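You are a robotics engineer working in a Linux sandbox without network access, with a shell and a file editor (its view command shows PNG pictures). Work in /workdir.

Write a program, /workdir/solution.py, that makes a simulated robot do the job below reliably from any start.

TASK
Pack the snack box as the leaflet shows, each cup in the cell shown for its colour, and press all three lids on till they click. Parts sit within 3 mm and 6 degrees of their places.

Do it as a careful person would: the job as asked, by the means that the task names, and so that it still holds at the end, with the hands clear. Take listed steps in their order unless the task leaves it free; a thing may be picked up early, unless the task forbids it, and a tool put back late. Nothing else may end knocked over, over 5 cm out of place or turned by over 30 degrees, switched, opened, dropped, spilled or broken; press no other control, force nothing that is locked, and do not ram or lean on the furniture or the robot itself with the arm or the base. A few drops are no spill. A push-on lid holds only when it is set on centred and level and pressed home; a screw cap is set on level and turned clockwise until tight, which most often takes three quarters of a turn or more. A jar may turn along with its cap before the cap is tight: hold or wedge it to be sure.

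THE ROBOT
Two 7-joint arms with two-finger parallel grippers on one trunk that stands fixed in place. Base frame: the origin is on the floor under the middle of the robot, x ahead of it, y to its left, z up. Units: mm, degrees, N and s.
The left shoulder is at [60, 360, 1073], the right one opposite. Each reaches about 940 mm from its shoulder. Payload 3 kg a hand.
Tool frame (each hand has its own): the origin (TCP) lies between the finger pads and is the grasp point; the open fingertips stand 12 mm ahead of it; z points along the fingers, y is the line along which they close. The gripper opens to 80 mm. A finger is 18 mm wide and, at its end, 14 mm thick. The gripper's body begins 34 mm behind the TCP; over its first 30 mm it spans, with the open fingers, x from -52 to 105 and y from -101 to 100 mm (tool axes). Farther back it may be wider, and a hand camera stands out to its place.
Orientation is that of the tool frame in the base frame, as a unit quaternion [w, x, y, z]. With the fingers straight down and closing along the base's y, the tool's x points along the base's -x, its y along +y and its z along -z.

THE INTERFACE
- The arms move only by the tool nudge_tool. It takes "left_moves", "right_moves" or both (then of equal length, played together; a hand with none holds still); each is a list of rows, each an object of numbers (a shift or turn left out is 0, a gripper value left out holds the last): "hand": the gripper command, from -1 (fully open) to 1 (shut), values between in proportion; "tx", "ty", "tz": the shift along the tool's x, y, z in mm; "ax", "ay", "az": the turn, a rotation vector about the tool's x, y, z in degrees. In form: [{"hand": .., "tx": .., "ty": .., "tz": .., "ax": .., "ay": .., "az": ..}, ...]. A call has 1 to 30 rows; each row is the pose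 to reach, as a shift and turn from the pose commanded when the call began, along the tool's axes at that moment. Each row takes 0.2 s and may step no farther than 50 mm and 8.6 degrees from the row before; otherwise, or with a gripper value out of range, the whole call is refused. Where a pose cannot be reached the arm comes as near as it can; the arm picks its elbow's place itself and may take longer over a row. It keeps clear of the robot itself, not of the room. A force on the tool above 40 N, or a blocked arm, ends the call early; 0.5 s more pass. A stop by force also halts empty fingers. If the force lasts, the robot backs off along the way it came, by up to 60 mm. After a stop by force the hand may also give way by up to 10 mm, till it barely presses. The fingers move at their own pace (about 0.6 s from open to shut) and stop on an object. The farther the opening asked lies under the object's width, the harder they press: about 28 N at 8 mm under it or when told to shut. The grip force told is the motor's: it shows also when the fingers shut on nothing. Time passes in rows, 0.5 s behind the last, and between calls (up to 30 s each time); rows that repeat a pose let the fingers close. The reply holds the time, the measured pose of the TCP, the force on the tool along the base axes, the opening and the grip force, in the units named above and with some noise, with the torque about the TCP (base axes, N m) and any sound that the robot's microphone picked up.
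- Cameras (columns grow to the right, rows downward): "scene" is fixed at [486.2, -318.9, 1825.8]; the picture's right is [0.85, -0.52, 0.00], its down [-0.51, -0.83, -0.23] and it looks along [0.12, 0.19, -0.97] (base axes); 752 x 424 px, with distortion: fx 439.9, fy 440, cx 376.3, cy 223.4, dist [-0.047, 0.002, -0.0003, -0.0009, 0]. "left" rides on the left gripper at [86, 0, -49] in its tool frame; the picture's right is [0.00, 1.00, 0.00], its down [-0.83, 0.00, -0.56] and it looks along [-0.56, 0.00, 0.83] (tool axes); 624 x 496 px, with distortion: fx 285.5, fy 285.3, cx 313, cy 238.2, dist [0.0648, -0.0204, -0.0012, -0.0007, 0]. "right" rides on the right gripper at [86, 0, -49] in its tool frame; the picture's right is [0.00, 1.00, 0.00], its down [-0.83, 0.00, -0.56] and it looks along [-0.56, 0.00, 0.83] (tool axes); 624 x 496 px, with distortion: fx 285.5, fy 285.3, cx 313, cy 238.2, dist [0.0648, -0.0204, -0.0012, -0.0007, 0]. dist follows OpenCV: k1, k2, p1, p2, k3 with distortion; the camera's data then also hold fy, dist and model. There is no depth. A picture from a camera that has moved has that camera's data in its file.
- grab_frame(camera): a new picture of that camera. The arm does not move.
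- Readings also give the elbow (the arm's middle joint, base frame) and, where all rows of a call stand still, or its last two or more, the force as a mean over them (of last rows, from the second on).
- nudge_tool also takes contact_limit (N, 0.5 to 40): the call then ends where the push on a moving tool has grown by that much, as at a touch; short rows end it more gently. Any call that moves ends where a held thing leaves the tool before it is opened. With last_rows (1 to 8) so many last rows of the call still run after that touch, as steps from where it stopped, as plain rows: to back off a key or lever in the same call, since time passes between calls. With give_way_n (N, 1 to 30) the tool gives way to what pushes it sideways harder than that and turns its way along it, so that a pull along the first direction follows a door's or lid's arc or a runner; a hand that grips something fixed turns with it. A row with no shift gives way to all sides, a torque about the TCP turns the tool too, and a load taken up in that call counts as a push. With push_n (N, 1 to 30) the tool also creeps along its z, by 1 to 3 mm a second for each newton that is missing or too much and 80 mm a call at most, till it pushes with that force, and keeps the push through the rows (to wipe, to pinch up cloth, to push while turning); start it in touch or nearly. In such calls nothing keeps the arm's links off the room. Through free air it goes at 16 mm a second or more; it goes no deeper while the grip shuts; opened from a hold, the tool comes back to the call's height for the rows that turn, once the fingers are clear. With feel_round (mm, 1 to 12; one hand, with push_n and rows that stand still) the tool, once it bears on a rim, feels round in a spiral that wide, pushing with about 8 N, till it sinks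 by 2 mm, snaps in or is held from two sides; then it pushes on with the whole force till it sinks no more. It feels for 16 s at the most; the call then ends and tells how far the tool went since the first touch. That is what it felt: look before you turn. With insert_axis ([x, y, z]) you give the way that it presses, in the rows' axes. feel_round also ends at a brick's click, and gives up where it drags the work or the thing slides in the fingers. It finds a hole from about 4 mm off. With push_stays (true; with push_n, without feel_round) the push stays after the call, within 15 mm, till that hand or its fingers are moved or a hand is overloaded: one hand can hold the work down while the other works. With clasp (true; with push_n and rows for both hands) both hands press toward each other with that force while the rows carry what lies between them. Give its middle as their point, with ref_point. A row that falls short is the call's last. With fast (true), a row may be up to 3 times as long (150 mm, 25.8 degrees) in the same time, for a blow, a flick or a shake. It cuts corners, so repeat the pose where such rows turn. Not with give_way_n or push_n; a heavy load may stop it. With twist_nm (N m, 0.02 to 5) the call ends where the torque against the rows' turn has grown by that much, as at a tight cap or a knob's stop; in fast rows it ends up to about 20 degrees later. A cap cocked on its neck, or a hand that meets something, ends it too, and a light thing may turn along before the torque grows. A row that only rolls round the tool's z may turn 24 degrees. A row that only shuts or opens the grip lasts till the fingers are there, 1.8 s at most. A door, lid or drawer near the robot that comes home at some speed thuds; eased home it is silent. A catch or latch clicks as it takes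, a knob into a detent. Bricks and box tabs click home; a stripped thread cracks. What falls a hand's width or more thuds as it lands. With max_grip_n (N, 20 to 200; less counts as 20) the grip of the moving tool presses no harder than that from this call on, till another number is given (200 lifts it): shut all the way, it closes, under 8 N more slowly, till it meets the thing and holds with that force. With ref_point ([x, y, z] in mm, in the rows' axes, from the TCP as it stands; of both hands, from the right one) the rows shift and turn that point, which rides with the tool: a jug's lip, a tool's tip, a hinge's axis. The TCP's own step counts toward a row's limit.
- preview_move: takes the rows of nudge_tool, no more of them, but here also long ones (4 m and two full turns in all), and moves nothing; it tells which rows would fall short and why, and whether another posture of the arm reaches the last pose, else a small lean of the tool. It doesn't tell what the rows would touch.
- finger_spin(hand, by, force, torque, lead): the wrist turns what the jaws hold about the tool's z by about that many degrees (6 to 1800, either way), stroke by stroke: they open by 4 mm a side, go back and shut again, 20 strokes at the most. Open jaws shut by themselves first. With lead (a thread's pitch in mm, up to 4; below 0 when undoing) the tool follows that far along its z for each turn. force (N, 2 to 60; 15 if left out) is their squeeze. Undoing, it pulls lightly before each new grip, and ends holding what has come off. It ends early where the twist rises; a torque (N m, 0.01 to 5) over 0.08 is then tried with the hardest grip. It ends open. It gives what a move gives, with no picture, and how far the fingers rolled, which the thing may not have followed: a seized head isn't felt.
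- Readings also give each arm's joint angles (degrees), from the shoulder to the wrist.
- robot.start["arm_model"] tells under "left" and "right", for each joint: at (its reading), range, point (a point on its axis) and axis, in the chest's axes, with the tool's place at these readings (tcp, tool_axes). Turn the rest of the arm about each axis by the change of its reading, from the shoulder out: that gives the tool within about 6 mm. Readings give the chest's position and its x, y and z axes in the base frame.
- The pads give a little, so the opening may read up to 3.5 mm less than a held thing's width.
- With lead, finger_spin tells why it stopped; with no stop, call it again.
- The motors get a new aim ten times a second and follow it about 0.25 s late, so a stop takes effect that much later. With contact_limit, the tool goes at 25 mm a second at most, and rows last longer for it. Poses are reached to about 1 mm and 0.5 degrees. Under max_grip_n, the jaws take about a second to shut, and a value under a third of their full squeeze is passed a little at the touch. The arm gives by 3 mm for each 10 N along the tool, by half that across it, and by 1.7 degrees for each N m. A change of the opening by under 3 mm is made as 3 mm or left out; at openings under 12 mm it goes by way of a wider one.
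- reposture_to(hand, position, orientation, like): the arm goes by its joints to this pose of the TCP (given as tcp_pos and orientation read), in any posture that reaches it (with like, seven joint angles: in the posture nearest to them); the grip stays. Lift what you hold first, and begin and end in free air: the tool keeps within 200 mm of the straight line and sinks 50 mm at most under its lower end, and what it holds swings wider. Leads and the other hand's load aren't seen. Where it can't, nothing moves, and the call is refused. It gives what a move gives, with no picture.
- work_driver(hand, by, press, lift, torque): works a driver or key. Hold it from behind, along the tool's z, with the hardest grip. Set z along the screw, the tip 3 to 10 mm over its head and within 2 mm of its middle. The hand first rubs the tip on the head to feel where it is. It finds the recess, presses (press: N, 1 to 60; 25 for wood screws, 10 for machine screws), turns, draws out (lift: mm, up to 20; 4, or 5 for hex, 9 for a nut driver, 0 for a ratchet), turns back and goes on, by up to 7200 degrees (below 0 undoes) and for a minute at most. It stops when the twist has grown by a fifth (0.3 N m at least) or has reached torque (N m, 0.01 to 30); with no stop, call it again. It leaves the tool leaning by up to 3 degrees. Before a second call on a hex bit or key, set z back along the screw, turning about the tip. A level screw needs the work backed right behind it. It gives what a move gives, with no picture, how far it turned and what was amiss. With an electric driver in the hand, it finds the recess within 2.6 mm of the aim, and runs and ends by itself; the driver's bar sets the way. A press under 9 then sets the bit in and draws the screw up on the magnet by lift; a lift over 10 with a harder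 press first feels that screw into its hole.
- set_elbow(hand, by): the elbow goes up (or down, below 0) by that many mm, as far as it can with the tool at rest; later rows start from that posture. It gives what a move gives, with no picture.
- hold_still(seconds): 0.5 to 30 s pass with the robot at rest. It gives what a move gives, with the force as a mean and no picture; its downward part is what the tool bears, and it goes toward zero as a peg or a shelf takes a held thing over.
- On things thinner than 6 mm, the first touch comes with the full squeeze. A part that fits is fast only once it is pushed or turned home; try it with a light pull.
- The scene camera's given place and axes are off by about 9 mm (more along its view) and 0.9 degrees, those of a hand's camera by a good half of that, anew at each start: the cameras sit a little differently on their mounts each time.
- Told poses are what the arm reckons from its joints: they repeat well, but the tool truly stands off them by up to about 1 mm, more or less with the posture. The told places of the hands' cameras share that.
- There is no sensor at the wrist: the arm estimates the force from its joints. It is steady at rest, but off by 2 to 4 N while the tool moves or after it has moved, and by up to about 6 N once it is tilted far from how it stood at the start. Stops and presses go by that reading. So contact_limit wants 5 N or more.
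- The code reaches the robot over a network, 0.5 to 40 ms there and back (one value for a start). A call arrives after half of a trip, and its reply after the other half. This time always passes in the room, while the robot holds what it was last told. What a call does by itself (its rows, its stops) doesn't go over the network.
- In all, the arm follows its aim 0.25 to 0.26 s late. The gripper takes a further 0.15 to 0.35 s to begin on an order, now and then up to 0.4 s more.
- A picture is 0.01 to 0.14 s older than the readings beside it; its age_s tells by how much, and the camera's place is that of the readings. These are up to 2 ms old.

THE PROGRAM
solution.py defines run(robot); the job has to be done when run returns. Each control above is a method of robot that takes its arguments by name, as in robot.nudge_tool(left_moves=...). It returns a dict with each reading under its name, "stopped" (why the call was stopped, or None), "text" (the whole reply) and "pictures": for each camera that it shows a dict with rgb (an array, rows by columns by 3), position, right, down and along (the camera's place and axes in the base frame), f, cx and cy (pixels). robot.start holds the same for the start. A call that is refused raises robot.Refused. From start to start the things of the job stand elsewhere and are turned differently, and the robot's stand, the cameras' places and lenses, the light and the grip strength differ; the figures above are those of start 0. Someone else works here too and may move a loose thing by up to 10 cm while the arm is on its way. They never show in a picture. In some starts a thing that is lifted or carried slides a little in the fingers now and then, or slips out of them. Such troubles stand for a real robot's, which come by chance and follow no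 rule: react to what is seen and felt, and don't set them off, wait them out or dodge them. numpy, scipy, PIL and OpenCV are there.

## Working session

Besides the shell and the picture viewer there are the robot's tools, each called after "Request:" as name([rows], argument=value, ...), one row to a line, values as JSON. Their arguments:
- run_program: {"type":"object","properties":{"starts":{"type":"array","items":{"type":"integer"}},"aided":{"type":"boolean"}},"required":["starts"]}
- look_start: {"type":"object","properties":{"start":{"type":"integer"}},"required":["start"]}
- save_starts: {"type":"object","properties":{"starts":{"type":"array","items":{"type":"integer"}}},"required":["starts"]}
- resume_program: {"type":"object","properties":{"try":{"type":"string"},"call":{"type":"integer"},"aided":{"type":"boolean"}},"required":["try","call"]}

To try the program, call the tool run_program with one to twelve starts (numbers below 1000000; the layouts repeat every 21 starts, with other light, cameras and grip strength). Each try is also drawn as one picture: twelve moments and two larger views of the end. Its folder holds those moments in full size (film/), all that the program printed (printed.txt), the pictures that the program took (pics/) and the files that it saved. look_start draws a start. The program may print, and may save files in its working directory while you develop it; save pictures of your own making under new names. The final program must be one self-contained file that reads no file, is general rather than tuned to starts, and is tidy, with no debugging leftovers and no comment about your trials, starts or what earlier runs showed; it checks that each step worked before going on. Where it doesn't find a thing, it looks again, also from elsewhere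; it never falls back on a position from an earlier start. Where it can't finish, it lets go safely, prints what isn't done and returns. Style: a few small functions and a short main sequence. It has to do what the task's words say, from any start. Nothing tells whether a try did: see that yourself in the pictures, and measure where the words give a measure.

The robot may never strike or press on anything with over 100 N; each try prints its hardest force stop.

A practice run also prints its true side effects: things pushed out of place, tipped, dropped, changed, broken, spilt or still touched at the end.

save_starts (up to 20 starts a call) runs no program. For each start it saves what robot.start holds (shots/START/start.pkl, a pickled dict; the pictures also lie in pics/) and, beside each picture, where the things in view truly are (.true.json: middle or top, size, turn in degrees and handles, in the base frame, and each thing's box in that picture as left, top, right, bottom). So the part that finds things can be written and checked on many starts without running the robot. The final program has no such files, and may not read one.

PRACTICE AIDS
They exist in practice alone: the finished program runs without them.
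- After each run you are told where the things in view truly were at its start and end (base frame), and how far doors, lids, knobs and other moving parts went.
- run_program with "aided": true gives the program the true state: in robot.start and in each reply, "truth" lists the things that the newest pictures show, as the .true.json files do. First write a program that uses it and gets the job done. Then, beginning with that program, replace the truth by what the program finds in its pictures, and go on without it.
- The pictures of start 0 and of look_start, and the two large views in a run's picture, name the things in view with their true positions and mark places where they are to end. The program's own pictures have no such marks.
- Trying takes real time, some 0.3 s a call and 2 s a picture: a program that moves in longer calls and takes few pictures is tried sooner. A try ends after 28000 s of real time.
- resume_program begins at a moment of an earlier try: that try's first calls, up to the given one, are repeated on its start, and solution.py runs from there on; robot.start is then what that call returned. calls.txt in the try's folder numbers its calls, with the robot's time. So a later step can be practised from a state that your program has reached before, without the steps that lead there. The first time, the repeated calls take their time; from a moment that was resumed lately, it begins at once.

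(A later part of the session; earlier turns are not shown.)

Request:
run_program(starts=[83,85,86,87,88,89,90,91,92,93,94,95])

```text
start 83: the program ran to its end; ended at 779 s after 477 calls; force stops 0; side effects: none; picture: runs/032_start83/film.png
truly, at the start (base frame, mm): snack box middle [683.0, 13.0, 767.0], turned 108.0 degrees; cooling block middle [468.0, 404.0, 758.0], turned -66.0 degrees; cooling block middle [503.0, 305.0, 758.0], turned -90.0 degrees; cooling block middle [491.0, 171.0, 757.0], turned -20.0 degrees; short divider middle [510.0, -195.0, 772.0], turned 0.0 degrees; short divider middle [510.0, -235.0, 772.0], turned 0.0 degrees; long divider middle [550.0, -155.0, 762.0], turned 0.0 degrees; pepper cup middle [556.0, -380.0, 770.0], turned -90.0 degrees; cucumber cup middle [472.0, -297.0, 770.0], turned -90.0 degrees; cheese cup middle [556.0, -297.0, 770.0], turned -90.0 degrees; olive cup middle [449.0, -381.0, 770.0], turned -69.0 degrees; hummus pot middle [640.0, -297.0, 770.0], turned -90.0 degrees; hummus pot middle [659.0, -229.0, 770.0], turned -3.0 degrees; dip lid middle [761.0, -275.0, 754.0], turned 117.0 degrees; dip lid middle [728.0, -380.0, 754.0], turned -90.0 degrees; snack box lid middle [675.0, 305.0, 778.0], turned -90.0 degrees
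truly, at the end (base frame, mm): snack box middle [679.0, 25.0, 767.0], turned 109.0 degrees; cooling block middle [701.0, -37.0, 754.0], turned -70.0 degrees; cooling block middle [679.0, 25.0, 754.0], turned -70.0 degrees; cooling block middle [657.0, 87.0, 754.0], turned 110.0 degrees; short divider middle [690.0, -6.0, 768.0], turned 19.0 degrees; short divider middle [668.0, 56.0, 768.0], turned 19.0 degrees; long divider middle [679.0, 25.0, 778.0], turned 109.0 degrees; pepper cup middle [626.0, 77.0, 786.0], turned -76.0 degrees; cucumber cup middle [732.0, -26.0, 786.0], turned -85.0 degrees; cheese cup middle [669.0, -49.0, 786.0], turned -86.0 degrees; olive cup middle [689.0, 98.0, 786.0], turned -124.0 degrees; hummus pot middle [647.0, 13.0, 786.0], turned -92.0 degrees; hummus pot middle [710.0, 36.0, 786.0], turned 1.0 degrees; dip lid middle [710.0, 36.0, 805.0], turned 131.0 degrees; dip lid middle [648.0, 13.0, 806.0], turned -66.0 degrees; snack box lid middle [679.0, 25.0, 815.0], turned -71.0 degrees
hummus pot: the fingers missed it
The box is packed and all three lids have clicked.

start 85: the program ran to its end; ended at 837 s after 499 calls; force stops 0; side effects: none; picture: runs/032_start85/film.png
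truly, at the start (base frame, mm): snack box middle [661.0, 1.0, 767.0], turned 8.0 degrees; cooling block middle [565.0, 359.0, 758.0], turned -75.0 degrees; cooling block middle [564.0, 247.0, 758.0], turned -90.0 degrees; cooling block middle [564.0, 159.0, 758.0], turned -90.0 degrees; short divider middle [560.0, -245.0, 772.0], turned 0.0 degrees; short divider middle [560.0, -285.0, 772.0], turned 0.0 degrees; long divider middle [600.0, -205.0, 762.0], turned 0.0 degrees; pepper cup middle [613.0, -451.0, 770.0], turned -40.0 degrees; cucumber cup middle [522.0, -347.0, 770.0], turned -90.0 degrees; cheese cup middle [606.0, -347.0, 770.0], turned -90.0 degrees; olive cup middle [508.0, -437.0, 770.0], turned -25.0 degrees; hummus pot middle [678.0, -330.0, 770.0], turned -6.0 degrees; hummus pot middle [690.0, -430.0, 770.0], turned -90.0 degrees; dip lid middle [865.0, -340.0, 746.0], turned -58.0 degrees; dip lid middle [778.0, -430.0, 754.0], turned -90.0 degrees; snack box lid middle [736.0, 248.0, 778.0], turned -90.0 degrees
truly, at the end (base frame, mm): snack box middle [665.0, 2.0, 767.0], turned 8.0 degrees; cooling block middle [600.0, -6.0, 754.0], turned -171.0 degrees; cooling block middle [666.0, 3.0, 754.0], turned -172.0 degrees; cooling block middle [729.0, 12.0, 754.0], turned -172.0 degrees; short divider middle [632.0, -3.0, 768.0], turned 98.0 degrees; short divider middle [697.0, 7.0, 768.0], turned 98.0 degrees; long divider middle [665.0, 2.0, 778.0], turned 9.0 degrees; pepper cup middle [726.0, 44.0, 786.0], turned -26.0 degrees; cucumber cup middle [604.0, -41.0, 786.0], turned -72.0 degrees; cheese cup middle [594.0, 26.0, 786.0], turned -87.0 degrees; olive cup middle [736.0, -21.0, 786.0], turned 28.0 degrees; hummus pot middle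 [670.0, -32.0, 786.0], turned -3.0 degrees; hummus pot middle [660.0, 35.0, 786.0], turned -76.0 degrees; dip lid middle [660.0, 35.0, 805.0], turned -156.0 degrees; dip lid middle [670.0, -32.0, 805.0], turned -76.0 degrees; snack box lid middle [665.0, 2.0, 815.0], turned 8.0 degrees
cucumber cup: it is no longer where it was
The box is packed and all three lids have clicked.

start 86: the program ran to its end; ended at 733 s after 443 calls; force stops 0; side effects: none; picture: runs/032_start86/film.png
truly, at the start (base frame, mm): snack box middle [662.0, 85.0, 767.0], turned -101.0 degrees; cooling block middle [562.0, 459.0, 758.0], turned -59.0 degrees; cooling block middle [568.0, 353.0, 758.0], turned -90.0 degrees; cooling block middle [569.0, 265.0, 758.0], turned -90.0 degrees; short divider middle [560.0, -145.0, 772.0], turned 0.0 degrees; short divider middle [560.0, -185.0, 772.0], turned 0.0 degrees; long divider middle [600.0, -105.0, 762.0], turned 0.0 degrees; pepper cup middle [606.0, -330.0, 770.0], turned -90.0 degrees; cucumber cup middle [705.0, -149.0, 770.0], turned -2.0 degrees; cheese cup middle [606.0, -247.0, 770.0], turned -90.0 degrees; olive cup middle [467.0, -257.0, 766.0], turned -121.0 degrees; hummus pot middle [674.0, -223.0, 770.0], turned 91.0 degrees; hummus pot middle [690.0, -330.0, 770.0], turned -90.0 degrees; dip lid middle [889.0, -263.0, 746.0], turned 10.0 degrees; dip lid middle [826.0, -350.0, 751.0], turned 99.0 degrees; snack box lid middle [750.0, 355.0, 778.0], turned 84.0 degrees
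truly, at the end (base frame, mm): snack box middle [624.0, 59.0, 767.0], turned -100.0 degrees; cooling block middle [611.0, -7.0, 754.0], turned -100.0 degrees; cooling block middle [624.0, 60.0, 754.0], turned -100.0 degrees; cooling block middle [635.0, 124.0, 754.0], turned -100.0 degrees; short divider middle [619.0, 27.0, 768.0], turned -10.0 degrees; short divider middle [630.0, 92.0, 768.0], turned -10.0 degrees; long divider middle [624.0, 60.0, 778.0], turned 80.0 degrees; pepper cup middle [603.0, 131.0, 786.0], turned -105.0 degrees; cucumber cup middle [645.0, -12.0, 786.0], turned -28.0 degrees; cheese cup middle [579.0, 0.0, 786.0], turned -115.0 degrees; olive cup middle [668.0, 120.0, 786.0], turned 4.0 degrees; hummus pot middle [657.0, 53.0, 786.0], turned 66.0 degrees; hummus pot middle [591.0, 65.0, 786.0], turned -105.0 degrees; dip lid middle [591.0, 65.0, 805.0], turned -125.0 degrees; dip lid middle [657.0, 53.0, 806.0], turned -36.0 degrees; snack box lid middle [624.0, 59.0, 815.0], turned 80.0 degrees
The box is packed and all three lids have clicked.

start 87: the program ran to its end; ended at 792 s after 470 calls; force stops 0; side effects: none; picture: runs/032_start87/film.png
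truly, at the start (base frame, mm): snack box middle [604.0, 59.0, 767.0], turned -179.0 degrees; cooling block middle [453.0, 443.0, 758.0], turned -90.0 degrees; cooling block middle [453.0, 355.0, 758.0], turned -90.0 degrees; cooling block middle [391.0, 221.0, 757.0], turned -13.0 degrees; short divider middle [440.0, -168.0, 772.0], turned 4.0 degrees; short divider middle [443.0, -207.0, 772.0], turned 4.0 degrees; long divider middle [477.0, -125.0, 762.0], turned 4.0 degrees; pepper cup middle [498.0, -349.0, 770.0], turned -86.0 degrees; cucumber cup middle [409.0, -272.0, 770.0], turned -86.0 degrees; cheese cup middle [493.0, -266.0, 770.0], turned -86.0 degrees; olive cup middle [414.0, -355.0, 770.0], turned -86.0 degrees; hummus pot middle [564.0, -192.0, 770.0], turned -98.0 degrees; hummus pot middle [572.0, -294.0, 770.0], turned -130.0 degrees; dip lid middle [709.0, -256.0, 752.0], turned 169.0 degrees; dip lid middle [669.0, -338.0, 754.0], turned -86.0 degrees; snack box lid middle [625.0, 355.0, 778.0], turned -90.0 degrees
truly, at the end (base frame, mm): snack box middle [605.0, 58.0, 767.0], turned -178.0 degrees; cooling block middle [538.0, 56.0, 754.0], turned -178.0 degrees; cooling block middle [606.0, 59.0, 754.0], turned -179.0 degrees; cooling block middle [670.0, 61.0, 754.0], turned 2.0 degrees; short divider middle [572.0, 58.0, 768.0], turned 92.0 degrees; short divider middle [638.0, 59.0, 768.0], turned 92.0 degrees; long divider middle [604.0, 58.0, 778.0], turned 2.0 degrees; pepper cup middle [670.0, 94.0, 786.0], turned -99.0 degrees; cucumber cup middle [539.0, 23.0, 786.0], turned -62.0 degrees; cheese cup middle [537.0, 90.0, 786.0], turned -109.0 degrees; olive cup middle [672.0, 27.0, 786.0], turned -99.0 degrees; hummus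 pot middle [605.0, 25.0, 786.0], turned -110.0 degrees; hummus pot middle [604.0, 92.0, 786.0], turned -142.0 degrees; dip lid middle [605.0, 25.0, 805.0], turned -163.0 degrees; dip lid middle [604.0, 92.0, 805.0], turned -89.0 degrees; snack box lid middle [605.0, 58.0, 815.0], turned 2.0 degrees
cucumber cup: it is no longer where it was
The box is packed and all three lids have clicked.

start 88: the program ran to its end; ended at 753 s after 458 calls; force stops 0; side effects: none; picture: runs/032_start88/film.png
truly, at the start (base frame, mm): snack box middle [639.0, 77.0, 767.0], turned -72.0 degrees; cooling block middle [522.0, 455.0, 758.0], turned -87.0 degrees; cooling block middle [553.0, 358.0, 758.0], turned -92.0 degrees; cooling block middle [550.0, 270.0, 758.0], turned -92.0 degrees; short divider middle [545.0, -147.0, 772.0], turned 1.0 degrees; short divider middle [545.0, -187.0, 772.0], turned 1.0 degrees; long divider middle [584.0, -107.0, 762.0], turned 1.0 degrees; pepper cup middle [594.0, -332.0, 770.0], turned -89.0 degrees; cucumber cup middle [659.0, -171.0, 770.0], turned -179.0 degrees; cheese cup middle [592.0, -249.0, 770.0], turned -89.0 degrees; olive cup middle [510.0, -333.0, 770.0], turned -89.0 degrees; hummus pot middle [676.0, -247.0, 770.0], turned -89.0 degrees; hummus pot middle [684.0, -348.0, 770.0], turned 55.0 degrees; dip lid middle [760.0, -226.0, 754.0], turned 53.0 degrees; dip lid middle [765.0, -329.0, 754.0], turned -89.0 degrees; snack box lid middle [725.0, 352.0, 778.0], turned -92.0 degrees
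truly, at the end (base frame, mm): snack box middle [641.0, 80.0, 767.0], turned -72.0 degrees; cooling block middle [661.0, 18.0, 754.0], turned -72.0 degrees; cooling block middle [640.0, 81.0, 754.0], turned -72.0 degrees; cooling block middle [620.0, 143.0, 754.0], turned -72.0 degrees; short divider middle [651.0, 49.0, 768.0], turned 18.0 degrees; short divider middle [631.0, 112.0, 768.0], turned 18.0 degrees; long divider middle [641.0, 80.0, 778.0], turned 108.0 degrees; pepper cup middle [589.0, 133.0, 786.0], turned -77.0 degrees; cucumber cup middle [693.0, 28.0, 786.0], turned -176.0 degrees; cheese cup middle [631.0, 7.0, 786.0], turned -86.0 degrees; olive cup middle [652.0, 153.0, 786.0], turned -111.0 degrees; hummus pot middle [672.0, 91.0, 786.0], turned -86.0 degrees; hummus pot middle [610.0, 70.0, 786.0], turned 69.0 degrees; dip lid middle [672.0, 91.0, 805.0], turned 56.0 degrees; dip lid middle [610.0, 70.0, 805.0], turned -76.0 degrees; snack box lid middle [641.0, 80.0, 815.0], turned -72.0 degrees
The box is packed and all three lids have clicked.

start 89: the program ran to its end; ended at 736 s after 440 calls; force stops 0; side effects: none; picture: runs/032_start89/film.png
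truly, at the start (base frame, mm): snack box middle [722.0, 107.0, 767.0], turned 178.0 degrees; cooling block middle [673.0, 461.0, 758.0], turned -97.0 degrees; cooling block middle [663.0, 374.0, 758.0], turned -97.0 degrees; cooling block middle [652.0, 287.0, 758.0], turned -97.0 degrees; short divider middle [653.0, -162.0, 772.0], turned 0.0 degrees; short divider middle [654.0, -202.0, 772.0], turned 0.0 degrees; long divider middle [693.0, -122.0, 762.0], turned 0.0 degrees; pepper cup middle [700.0, -347.0, 770.0], turned -90.0 degrees; cucumber cup middle [585.0, -252.0, 770.0], turned -140.0 degrees; cheese cup middle [780.0, -269.0, 770.0], turned 31.0 degrees; olive cup middle [616.0, -347.0, 770.0], turned -90.0 degrees; hummus pot middle [778.0, -174.0, 770.0], turned -68.0 degrees; hummus pot middle [784.0, -346.0, 770.0], turned -90.0 degrees; dip lid middle [876.0, -37.0, 746.0], turned 110.0 degrees; dip lid middle [872.0, -346.0, 754.0], turned -90.0 degrees; snack box lid middle [833.0, 353.0, 778.0], turned -97.0 degrees
truly, at the end (base frame, mm): snack box middle [668.0, 2.0, 767.0], turned 178.0 degrees; cooling block middle [735.0, 1.0, 754.0], turned 178.0 degrees; cooling block middle [602.0, 4.0, 754.0], turned 178.0 degrees; short divider middle [701.0, 1.0, 768.0], turned 88.0 degrees; short divider middle [635.0, 4.0, 768.0], turned 88.0 degrees; long divider middle [668.0, 2.0, 778.0], turned -2.0 degrees; pepper cup middle [601.0, -29.0, 786.0], turned -97.0 degrees; cucumber cup middle [736.0, 34.0, 786.0], turned -157.0 degrees; cheese cup middle [733.0, -32.0, 786.0], turned 23.0 degrees; olive cup middle [602.0, 38.0, 786.0], turned -96.0 degrees; hummus pot middle [669.0, 36.0, 786.0], turned -84.0 degrees; hummus pot middle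 [667.0, -30.0, 786.0], turned -97.0 degrees; dip lid middle [669.0, 36.0, 806.0], turned -137.0 degrees; dip lid middle [666.0, -30.0, 806.0], turned -177.0 degrees; snack box lid middle [668.0, 2.0, 815.0], turned -2.0 degrees; snack box lid board middle [754.0, 363.0, 744.0], turned -97.0 degrees
The box is packed and all three lids have clicked.

start 90: the program ran to its end; ended at 860 s after 511 calls; force stops 0; side effects: none; picture: runs/032_start90/film.png
truly, at the start (base frame, mm): snack box middle [805.0, -48.0, 767.0], turned 17.0 degrees; cooling block middle [645.0, 348.0, 758.0], turned 80.0 degrees; cooling block middle [653.0, 255.0, 758.0], turned -90.0 degrees; cooling block middle [665.0, 151.0, 758.0], turned -59.0 degrees; short divider middle [657.0, -246.0, 772.0], turned -1.0 degrees; short divider middle [657.0, -286.0, 772.0], turned -1.0 degrees; long divider middle [698.0, -207.0, 762.0], turned -1.0 degrees; pepper cup middle [699.0, -432.0, 770.0], turned -91.0 degrees; cucumber cup middle [596.0, -351.0, 770.0], turned 79.0 degrees; cheese cup middle [791.0, -268.0, 770.0], turned 143.0 degrees; olive cup middle [615.0, -430.0, 770.0], turned -91.0 degrees; hummus pot middle [785.0, -351.0, 770.0], turned -91.0 degrees; hummus pot middle [705.0, -353.0, 770.0], turned -115.0 degrees; dip lid middle [871.0, -414.0, 754.0], turned 101.0 degrees; dip lid middle [785.0, -427.0, 754.0], turned -169.0 degrees; snack box lid middle [825.0, 255.0, 778.0], turned -90.0 degrees
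truly, at the end (base frame, mm): snack box middle [669.0, -4.0, 767.0], turned 16.0 degrees; cooling block middle [605.0, -22.0, 754.0], turned 16.0 degrees; cooling block middle [670.0, -3.0, 754.0], turned -164.0 degrees; cooling block middle [734.0, 14.0, 754.0], turned 16.0 degrees; short divider middle [637.0, -13.0, 768.0], turned 106.0 degrees; short divider middle [700.0, 5.0, 768.0], turned 106.0 degrees; long divider middle [669.0, -4.0, 778.0], turned 16.0 degrees; pepper cup middle [723.0, 46.0, 786.0], turned -70.0 degrees; cucumber cup middle [614.0, -55.0, 786.0], turned 89.0 degrees; cheese cup middle [596.0, 10.0, 786.0], turned 155.0 degrees; olive cup middle [741.0, -17.0, 786.0], turned -71.0 degrees; hummus pot middle [659.0, 28.0, 786.0], turned -80.0 degrees; hummus pot middle [678.0, -36.0, 786.0], turned -104.0 degrees; dip lid middle [659.0, 28.0, 805.0], turned 31.0 degrees; dip lid middle [678.0, -36.0, 805.0], turned -148.0 degrees; snack box lid middle [669.0, -4.0, 815.0], turned 16.0 degrees
The box is packed and all three lids have clicked.

start 91: the program ran to its end; ended at 777 s after 466 calls; force stops 1, the hardest at 40 N; side effects: none; picture: runs/032_start91/film.png
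truly, at the start (base frame, mm): snack box middle [732.0, -69.0, 767.0], turned -166.0 degrees; cooling block middle [644.0, 336.0, 758.0], turned -87.0 degrees; cooling block middle [608.0, 254.0, 758.0], turned -86.0 degrees; cooling block middle [667.0, 125.0, 758.0], turned -178.0 degrees; short divider middle [660.0, -245.0, 772.0], turned 0.0 degrees; short divider middle [660.0, -285.0, 772.0], turned 0.0 degrees; long divider middle [700.0, -205.0, 762.0], turned 0.0 degrees; pepper cup middle [706.0, -430.0, 770.0], turned -90.0 degrees; cucumber cup middle [622.0, -347.0, 770.0], turned -90.0 degrees; cheese cup middle [706.0, -347.0, 770.0], turned -90.0 degrees; olive cup middle [595.0, -433.0, 770.0], turned -34.0 degrees; hummus pot middle [802.0, -324.0, 770.0], turned -165.0 degrees; hummus pot middle [821.0, -438.0, 770.0], turned -159.0 degrees; dip lid middle [937.0, -333.0, 751.0], turned 120.0 degrees; dip lid middle [926.0, -434.0, 752.0], turned 176.0 degrees; snack box lid middle [821.0, 258.0, 778.0], turned -87.0 degrees
truly, at the end (base frame, mm): snack box middle [657.0, -25.0, 767.0], turned -178.0 degrees; cooling block middle [591.0, -27.0, 754.0], turned -178.0 degrees; cooling block middle [658.0, -24.0, 754.0], turned -178.0 degrees; cooling block middle [724.0, -22.0, 754.0], turned -178.0 degrees; short divider middle [624.0, -26.0, 768.0], turned 92.0 degrees; short divider middle [690.0, -23.0, 768.0], turned 92.0 degrees; long divider middle [658.0, -25.0, 778.0], turned 3.0 degrees; pepper cup middle [723.0, 11.0, 786.0], turned -82.0 degrees; cucumber cup middle [593.0, -60.0, 786.0], turned -93.0 degrees; cheese cup middle [590.0, 6.0, 786.0], turned -92.0 degrees; olive cup middle [725.0, -56.0, 786.0], turned -27.0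 degrees; hummus pot middle [659.0, -56.0, 786.0], turned -168.0 degrees; dip lid middle [659.0, -56.0, 805.0], turned -101.0 degrees; dip lid middle [657.0, 8.0, 805.0], turned -47.0 degrees; snack box lid middle [658.0, -25.0, 815.0], turned 2.0 degrees; snack box cup board middle [750.0, -325.0, 749.0], turned -90.0 degrees
dip lid: stopped in row 14 (right hand): the force on the tool passed its limit at 40 N (the readings are from after the stop); the commanded pose is now the measured one
The box is packed and all three lids have clicked.

start 92: the program ran to its end; ended at 841 s after 511 calls; force stops 0; side effects: none; picture: runs/032_start92/film.png
truly, at the start (base frame, mm): snack box middle [716.0, 8.0, 767.0], turned 6.0 degrees; cooling block middle [585.0, 388.0, 758.0], turned -114.0 degrees; cooling block middle [601.0, 292.0, 758.0], turned -90.0 degrees; cooling block middle [585.0, 173.0, 758.0], turned 45.0 degrees; short divider middle [610.0, -195.0, 772.0], turned 0.0 degrees; short divider middle [610.0, -235.0, 772.0], turned 0.0 degrees; long divider middle [650.0, -155.0, 762.0], turned 0.0 degrees; pepper cup middle [629.0, -395.0, 770.0], turned 118.0 degrees; cucumber cup middle [521.0, -300.0, 767.0], turned -6.0 degrees; cheese cup middle [656.0, -297.0, 770.0], turned -90.0 degrees; olive cup middle [770.0, -208.0, 770.0], turned -130.0 degrees; hummus pot middle [740.0, -297.0, 770.0], turned -90.0 degrees; hummus pot middle [740.0, -380.0, 770.0], turned -90.0 degrees; dip lid middle [862.0, -303.0, 754.0], turned -179.0 degrees; dip lid middle [827.0, -380.0, 754.0], turned -90.0 degrees; snack box lid middle [773.0, 292.0, 778.0], turned -90.0 degrees
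truly, at the end (base frame, mm): snack box middle [655.0, 4.0, 767.0], turned 5.0 degrees; cooling block middle [590.0, -1.0, 754.0], turned -175.0 degrees; cooling block middle [655.0, 5.0, 754.0], turned -175.0 degrees; cooling block middle [720.0, 9.0, 754.0], turned 5.0 degrees; short divider middle [622.0, 1.0, 768.0], turned 95.0 degrees; short divider middle [688.0, 7.0, 768.0], turned 95.0 degrees; long divider middle [655.0, 4.0, 778.0], turned 6.0 degrees; pepper cup middle [718.0, 43.0, 786.0], turned 128.0 degrees; cucumber cup middle [592.0, -35.0, 786.0], turned 44.0 degrees; cheese cup middle [586.0, 31.0, 786.0], turned -49.0 degrees; olive cup middle [725.0, -23.0, 786.0], turned -140.0 degrees; hummus pot middle [657.0, -29.0, 786.0], turned -90.0 degrees; hummus pot middle [651.0, 37.0, 786.0], turned -79.0 degrees; dip lid middle [657.0, -29.0, 805.0], turned 41.0 degrees; dip lid middle [651.0, 37.0, 805.0], turned -79.0 degrees; snack box lid middle [655.0, 4.0, 815.0], turned 5.0 degrees
cooling block: it slipped out of the left hand
cheese cup: it slipped out of the right hand
cheese cup: it is no longer where it was
The box is packed and all three lids have clicked.

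start 93: the program ran to its end; ended at 748 s after 450 calls; force stops 0; side effects: none; picture: runs/032_start93/film.png
truly, at the start (base frame, mm): snack box middle [677.0, -29.0, 767.0], turned -56.0 degrees; cooling block middle [508.0, 372.0, 758.0], turned -23.0 degrees; cooling block middle [553.0, 255.0, 758.0], turned -90.0 degrees; cooling block middle [496.0, 137.0, 758.0], turned -11.0 degrees; short divider middle [560.0, -245.0, 772.0], turned 0.0 degrees; short divider middle [560.0, -285.0, 772.0], turned 0.0 degrees; long divider middle [600.0, -205.0, 762.0], turned 0.0 degrees; pepper cup middle [643.0, -444.0, 770.0], turned 138.0 degrees; cucumber cup middle [522.0, -347.0, 770.0], turned -90.0 degrees; cheese cup middle [666.0, -362.0, 770.0], turned -179.0 degrees; olive cup middle [501.0, -450.0, 770.0], turned -47.0 degrees; hummus pot middle [702.0, -260.0, 770.0], turned -19.0 degrees; hummus pot middle [746.0, -426.0, 770.0], turned 90.0 degrees; dip lid middle [814.0, -344.0, 754.0], turned -98.0 degrees; dip lid middle [824.0, -453.0, 751.0], turned -30.0 degrees; snack box lid middle [725.0, 255.0, 778.0], turned -90.0 degrees
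truly, at the end (base frame, mm): snack box middle [654.0, -32.0, 767.0], turned -56.0 degrees; cooling block middle [691.0, -86.0, 754.0], turned -56.0 degrees; cooling block middle [653.0, -32.0, 754.0], turned -56.0 degrees; cooling block middle [616.0, 23.0, 754.0], turned 124.0 degrees; short divider middle [673.0, -58.0, 768.0], turned 34.0 degrees; short divider middle [635.0, -4.0, 768.0], turned 34.0 degrees; long divider middle [654.0, -31.0, 778.0], turned -56.0 degrees; pepper cup middle [589.0, 5.0, 786.0], turned 177.0 degrees; cucumber cup middle [718.0, -68.0, 786.0], turned -131.0 degrees; cheese cup middle [662.0, -105.0, 786.0], turned 130.0 degrees; olive cup middle [645.0, 42.0, 786.0], turned 42.0 degrees; hummus pot middle [681.0, -13.0, 786.0], turned -80.0 degrees; hummus pot middle [626.0, -50.0, 786.0], turned 39.0 degrees; dip lid middle [681.0, -13.0, 805.0], turned -159.0 degrees; dip lid middle [626.0, -50.0, 806.0], turned 148.0 degrees; snack box lid middle [654.0, -32.0, 814.0], turned -56.0 degrees
The box is packed and all three lids have clicked.

start 94: the program ran to its end; ended at 772 s after 461 calls; force stops 0; side effects: none; picture: runs/032_start94/film.png
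truly, at the start (base frame, mm): snack box middle [674.0, 60.0, 767.0], turned -96.0 degrees; cooling block middle [569.0, 422.0, 758.0], turned -89.0 degrees; cooling block middle [570.0, 334.0, 758.0], turned -89.0 degrees; cooling block middle [571.0, 246.0, 758.0], turned -89.0 degrees; short divider middle [557.0, -165.0, 772.0], turned 2.0 degrees; short divider middle [558.0, -205.0, 772.0], turned 2.0 degrees; long divider middle [595.0, -123.0, 762.0], turned 2.0 degrees; pepper cup middle [592.0, -351.0, 770.0], turned 11.0 degrees; cucumber cup middle [523.0, -268.0, 770.0], turned -88.0 degrees; cheese cup middle [607.0, -265.0, 770.0], turned -88.0 degrees; olive cup middle [480.0, -351.0, 768.0], turned 57.0 degrees; hummus pot middle [702.0, -273.0, 770.0], turned -179.0 degrees; hummus pot middle [694.0, -345.0, 770.0], turned -88.0 degrees; dip lid middle [778.0, -259.0, 754.0], turned -88.0 degrees; dip lid middle [781.0, -342.0, 754.0], turned -88.0 degrees; snack box lid middle [742.0, 336.0, 778.0], turned -89.0 degrees
truly, at the end (base frame, mm): snack box middle [643.0, 41.0, 767.0], turned -96.0 degrees; cooling block middle [635.0, -25.0, 754.0], turned -96.0 degrees; cooling block middle [643.0, 42.0, 754.0], turned -97.0 degrees; cooling block middle [650.0, 107.0, 754.0], turned -97.0 degrees; short divider middle [640.0, 8.0, 768.0], turned -6.0 degrees; short divider middle [647.0, 74.0, 768.0], turned -6.0 degrees; long divider middle [643.0, 41.0, 778.0], turned 84.0 degrees; pepper cup middle [618.0, 111.0, 786.0], turned 0.0 degrees; cucumber cup middle [669.0, -28.0, 786.0], turned -100.0 degrees; cheese cup middle [603.0, -22.0, 786.0], turned -99.0 degrees; olive cup middle [684.0, 103.0, 786.0], turned 4.0 degrees; hummus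 pot middle [677.0, 37.0, 786.0], turned 169.0 degrees; hummus pot middle [610.0, 45.0, 786.0], turned -99.0 degrees; dip lid middle [677.0, 37.0, 806.0], turned -99.0 degrees; dip lid middle [611.0, 45.0, 806.0], turned -99.0 degrees; snack box lid middle [643.0, 41.0, 815.0], turned -97.0 degrees
The box is packed and all three lids have clicked.

start 95: the program ran to its end; ended at 953 s after 577 calls; force stops 0; side effects: none; picture: runs/032_start95/film.png
truly, at the start (base frame, mm): snack box middle [702.0, 63.0, 767.0], turned 82.0 degrees; cooling block middle [630.0, 432.0, 758.0], turned -95.0 degrees; cooling block middle [623.0, 344.0, 758.0], turned -95.0 degrees; cooling block middle [616.0, 256.0, 758.0], turned -95.0 degrees; short divider middle [617.0, -150.0, 772.0], turned 1.0 degrees; short divider middle [618.0, -190.0, 772.0], turned 1.0 degrees; long divider middle [656.0, -109.0, 762.0], turned 1.0 degrees; pepper cup middle [668.0, -333.0, 770.0], turned -89.0 degrees; cucumber cup middle [582.0, -252.0, 770.0], turned -89.0 degrees; cheese cup middle [666.0, -250.0, 770.0], turned -89.0 degrees; olive cup middle [584.0, -335.0, 770.0], turned -89.0 degrees; hummus pot middle [750.0, -248.0, 770.0], turned -89.0 degrees; hummus pot middle [752.0, -331.0, 770.0], turned -89.0 degrees; dip lid middle [832.0, -232.0, 754.0], turned 61.0 degrees; dip lid middle [875.0, -337.0, 752.0], turned 4.0 degrees; snack box lid middle [795.0, 330.0, 778.0], turned -95.0 degrees
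truly, at the end (base frame, mm): snack box middle [640.0, 36.0, 767.0], turned 83.0 degrees; cooling block middle [632.0, -30.0, 754.0], turned -97.0 degrees; cooling block middle [641.0, 37.0, 754.0], turned -97.0 degrees; cooling block middle [648.0, 102.0, 754.0], turned -97.0 degrees; short divider middle [636.0, 4.0, 768.0], turned -7.0 degrees; short divider middle [644.0, 69.0, 768.0], turned -7.0 degrees; long divider middle [640.0, 37.0, 778.0], turned -97.0 degrees; pepper cup middle [616.0, 106.0, 786.0], turned -101.0 degrees; cucumber cup middle [665.0, -33.0, 786.0], turned -108.0 degrees; cheese cup middle [599.0, -25.0, 786.0], turned -111.0 degrees; olive cup middle [683.0, 98.0, 786.0], turned -111.0 degrees; hummus pot middle [673.0, 32.0, 786.0], turned -116.0 degrees; hummus pot middle [607.0, 40.0, 786.0], turned -101.0 degrees; dip lid middle [673.0, 32.0, 806.0], turned 4.0 degrees; dip lid middle [607.0, 40.0, 805.0], turned -27.0 degrees; snack box lid middle [640.0, 36.0, 815.0], turned -97.0 degrees
hummus pot: it slipped out of the right hand
dip lid: it slipped out of the right hand
dip lid: it slipped out of the right hand
box lid: it slipped out of the left hand
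box lid: it slipped out of the left hand
The box is packed and all three lids have clicked.
```

```bash
cd /workdir && cat tol.py; ls runs/032_start91 runs/032_start91/film; cat runs/032_start91/printed.txt | head
```

```text
# each line: start | box x y yaw | blocks | shorts | long | pepper | cucumber | cheese | olive | pots | dip lids | lid
import sys,numpy as np
S=[[(-66.3,0),(0,0),(66.3,0)],[(33,0),(-33,0)],[(0,0)],[(-66.3,-33.3)],[(66.3,33.3)],[(66.3,-33.3)],[(-66.3,33.3)],[(0,33.3),(0,-33.3)],[(0,33.3),(0,-33.3)],[(0,0)]]
N='block short long pepper cucumber cheese olive pot dip lid'.split()
for line in sys.stdin:
    s,b,*g=line.split('|'); x,y,a=map(float,b.split()); best=None
    for flip in (0,180):
        c,sn=np.cos(np.radians(a+flip)),np.sin(np.radians(a+flip)); e=[]
        for n,slots,t in zip(N,S,g):
            for p in np.array(t.split(),float).reshape(-1,2)-(x,y):
                q=np.array([c*p[0]+sn*p[1],-sn*p[0]+c*p[1]]); e.append((round(float(min(np.linalg.norm(q-k) for k in slots)),1),n))
        if best is None or max(e)<max(best): best=e
    print(s,len(best),'parts, worst',sorted(best)[::-1][:2])
runs/032_start91:
calls.txt
film
film.png
pics
printed.txt
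solution.py

runs/032_start91/film:
00_0s.png
01_23s.png
02_64s.png
03_94s.png
04_144s.png
05_185s.png
06_266s.png
07_332s.png
08_460s.png
09_569s.png
10_737s.png
11_777s.png
dip lid: stopped in row 14 (right hand): the force on the tool passed its limit at 40 N (the readings are from after the stop); the commanded pose is now the measured one
The box is packed and all three lids have clicked.
```

View /workdir/runs/032_start91/film.png

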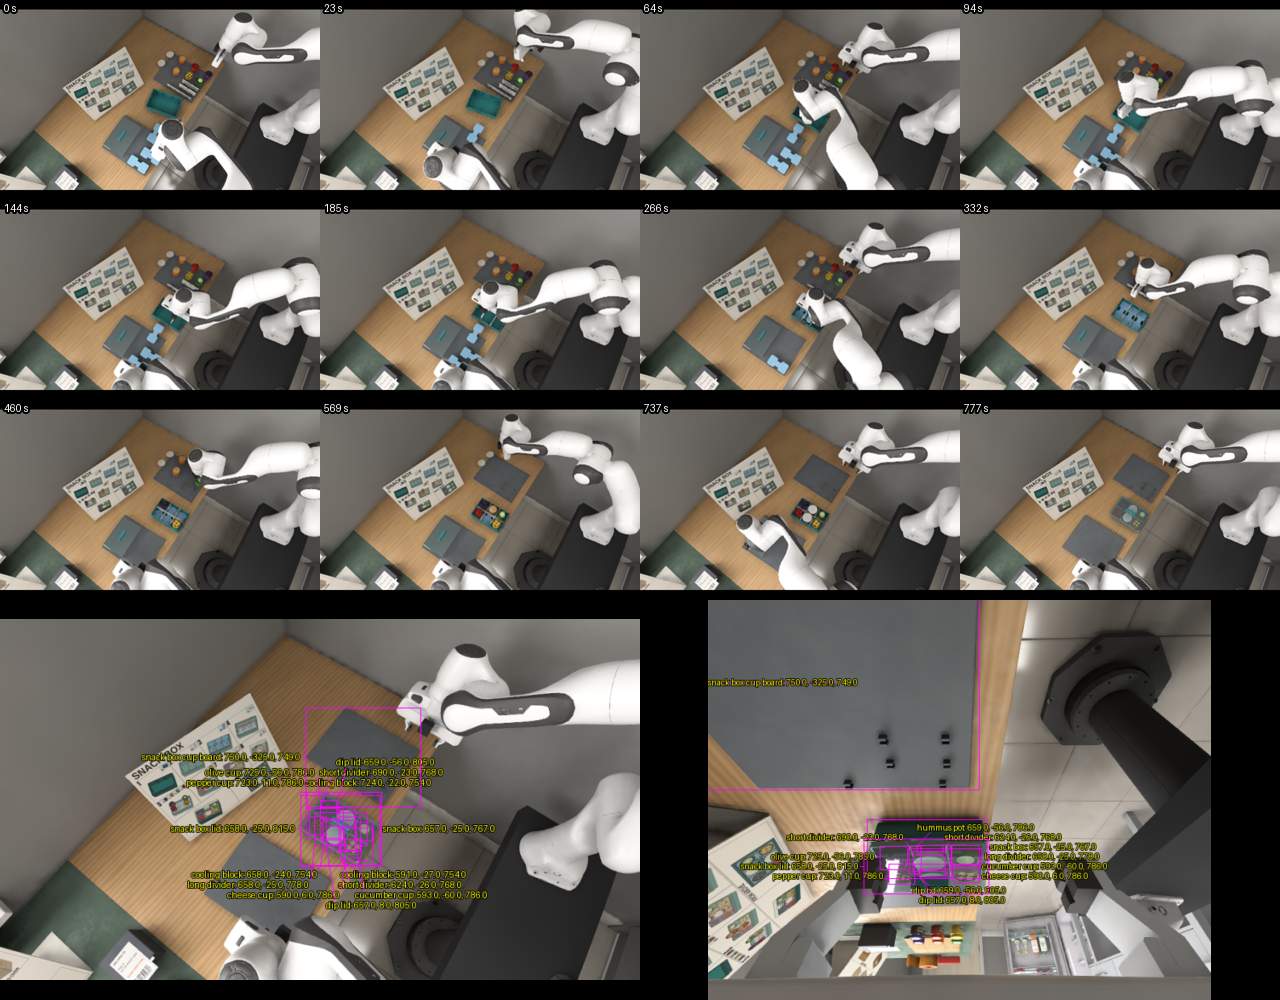

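View /workdir/runs/032_start89/film.png

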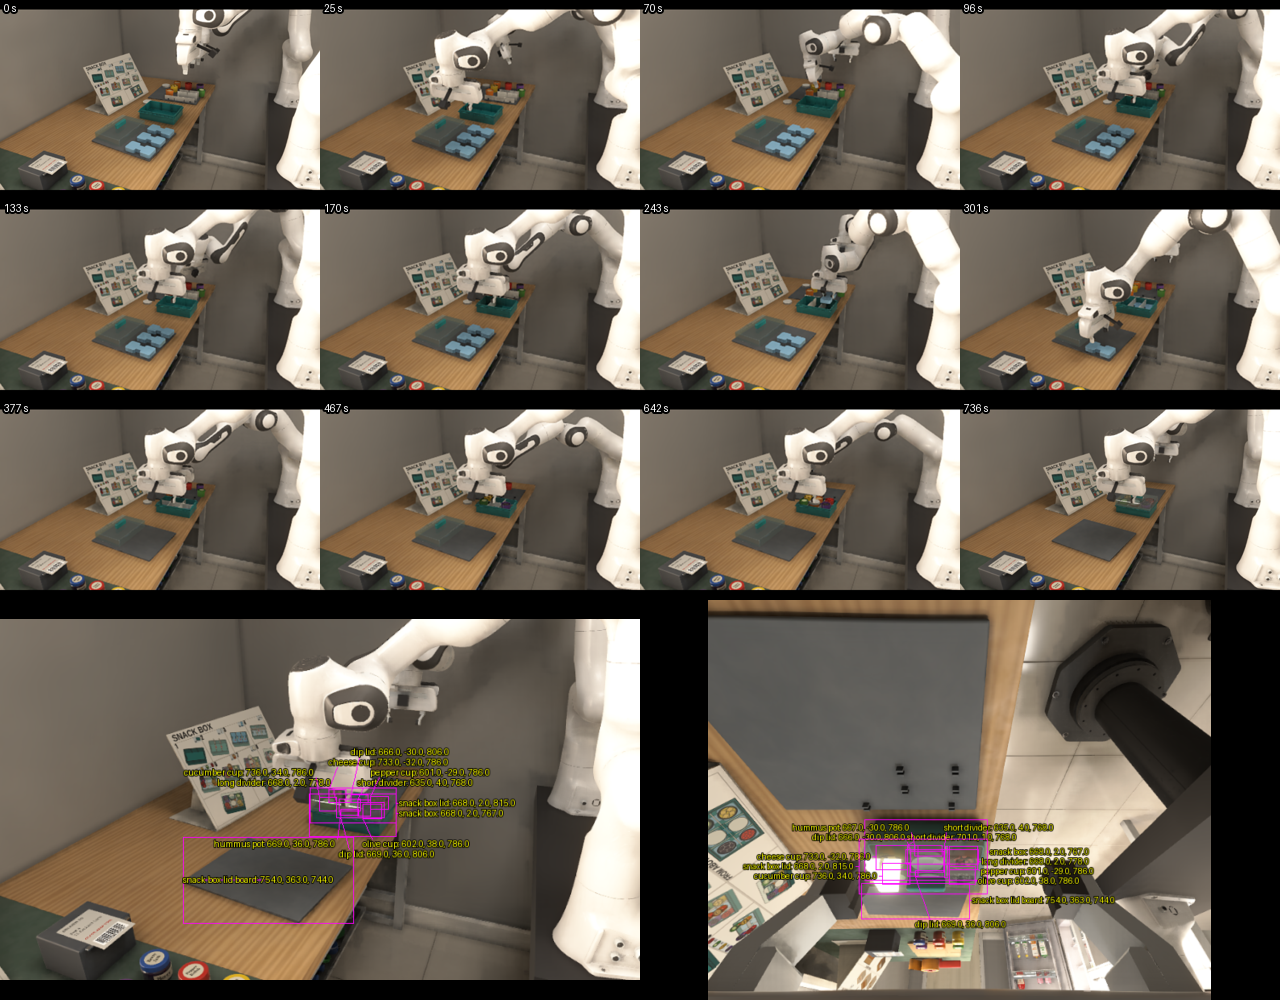

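```bash
cd /workdir && python3 tol.py <<'E'
83|679 25 109|701 -37 679 25 657 87|690 -6 668 56|679 25|626 77|732 -26|669 -49|689 98|647 13 710 36|710 36 648 13|679 25
85|665 2 8|600 -6 666 3 729 12|632 -3 697 7|665 2|726 44|604 -41|594 26|736 -21|670 -32 660 35|660 35 670 -32|665 2
86|624 59 -100|611 -7 624 60 635 124|619 27 630 92|624 60|603 131|645 -12|579 0|668 120|657 53 591 65|591 65 657 53|624 59
87|605 58 -178|538 56 606 59 670 61|572 58 638 59|604 58|670 94|539 23|537 90|672 27|605 25 604 92|605 25 604 92|605 58
88|641 80 -72|661 18 640 81 620 143|651 49 631 112|641 80|589 133|693 28|631 7|652 153|672 91 610 70|672 91 610 70|641 80
89|668 2 178|735 1 602 4|701 1 635 4|668 2|601 -29|736 34|733 -32|602 38|669 36 667 -30|669 36 666 -30|668 2
90|669 -4 16|605 -22 670 -3 734 14|637 -13 700 5|669 -4|723 46|614 -55|596 10|741 -17|659 28 678 -36|659 28 678 -36|669 -4
91|657 -25 -178|591 -27 658 -24 724 -22|624 -26 690 -23|658 -25|723 11|593 -60|590 6|725 -56|659 -56|659 -56 657 8|658 -25
92|655 4 5|590 -1 655 5 720 9|622 1 688 7|655 4|718 43|592 -35|586 31|725 -23|657 -29 651 37|657 -29 651 37|655 4
93|654 -32 -56|691 -86 653 -32 616 23|673 -58 635 -4|654 -31|589 5|718 -68|662 -105|645 42|681 -13 626 -50|681 -13 626 -50|654 -32
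94|643 41 -96|635 -25 643 42 650 107|640 8 647 74|643 41|618 111|669 -28|603 -22|684 103|677 37 610 45|677 37 611 45|643 41
95|640 36 83|632 -30 641 37 648 102|636 4 644 69|640 37|616 106|665 -33|599 -25|683 98|673 32 607 40|673 32 607 40|640 36
E
grep -n -i "stop" runs/032_start91/calls.txt | cut -c1-260 | head -40; sed -n 1,5p runs/032_start91/calls.txt | cut -c1-300; ls runs/032_start91/pics | tail -30
```

```text
83 15 parts, worst [(1.3, 'pot'), (1.3, 'dip')]
85 15 parts, worst [(1.8, 'block'), (1.4, 'block')]
86 15 parts, worst [(1.6, 'block'), (1.5, 'olive')]
87 15 parts, worst [(1.4, 'block'), (1.4, 'block')]
88 15 parts, worst [(1.4, 'block'), (1.2, 'cheese')]
89 14 parts, worst [(1.6, 'cheese'), (1.5, 'dip')]
90 15 parts, worst [(1.4, 'block'), (1.3, 'block')]
91 14 parts, worst [(2.4, 'pot'), (2.4, 'dip')]
92 15 parts, worst [(1.3, 'block'), (1.3, 'block')]
93 15 parts, worst [(1.6, 'cheese'), (1.5, 'short')]
94 15 parts, worst [(1.3, 'pepper'), (1.2, 'dip')]
95 15 parts, worst [(1.9, 'olive'), (1.4, 'block')]
1 3.3 s nudge_tool
2 5.9 s nudge_tool
3 5.9 s grab_frame
4 7.9 s nudge_tool
5 10.2 s nudge_tool
421_right.json
421_right.png
423_right.json
423_right.png
425_right.json
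425_right.png
427_right.json
427_right.png
437_right.json
437_right.png
453_right.json
453_right.png
456_right.json
456_right.png
458_right.json
458_right.png
467_right.json
467_right.png
483_right.json
483_right.png
487_left.json
487_left.png
489_left.json
489_left.png
491_left.json
491_left.png
500_right.json
500_right.png
513_left.json
513_left.png
```

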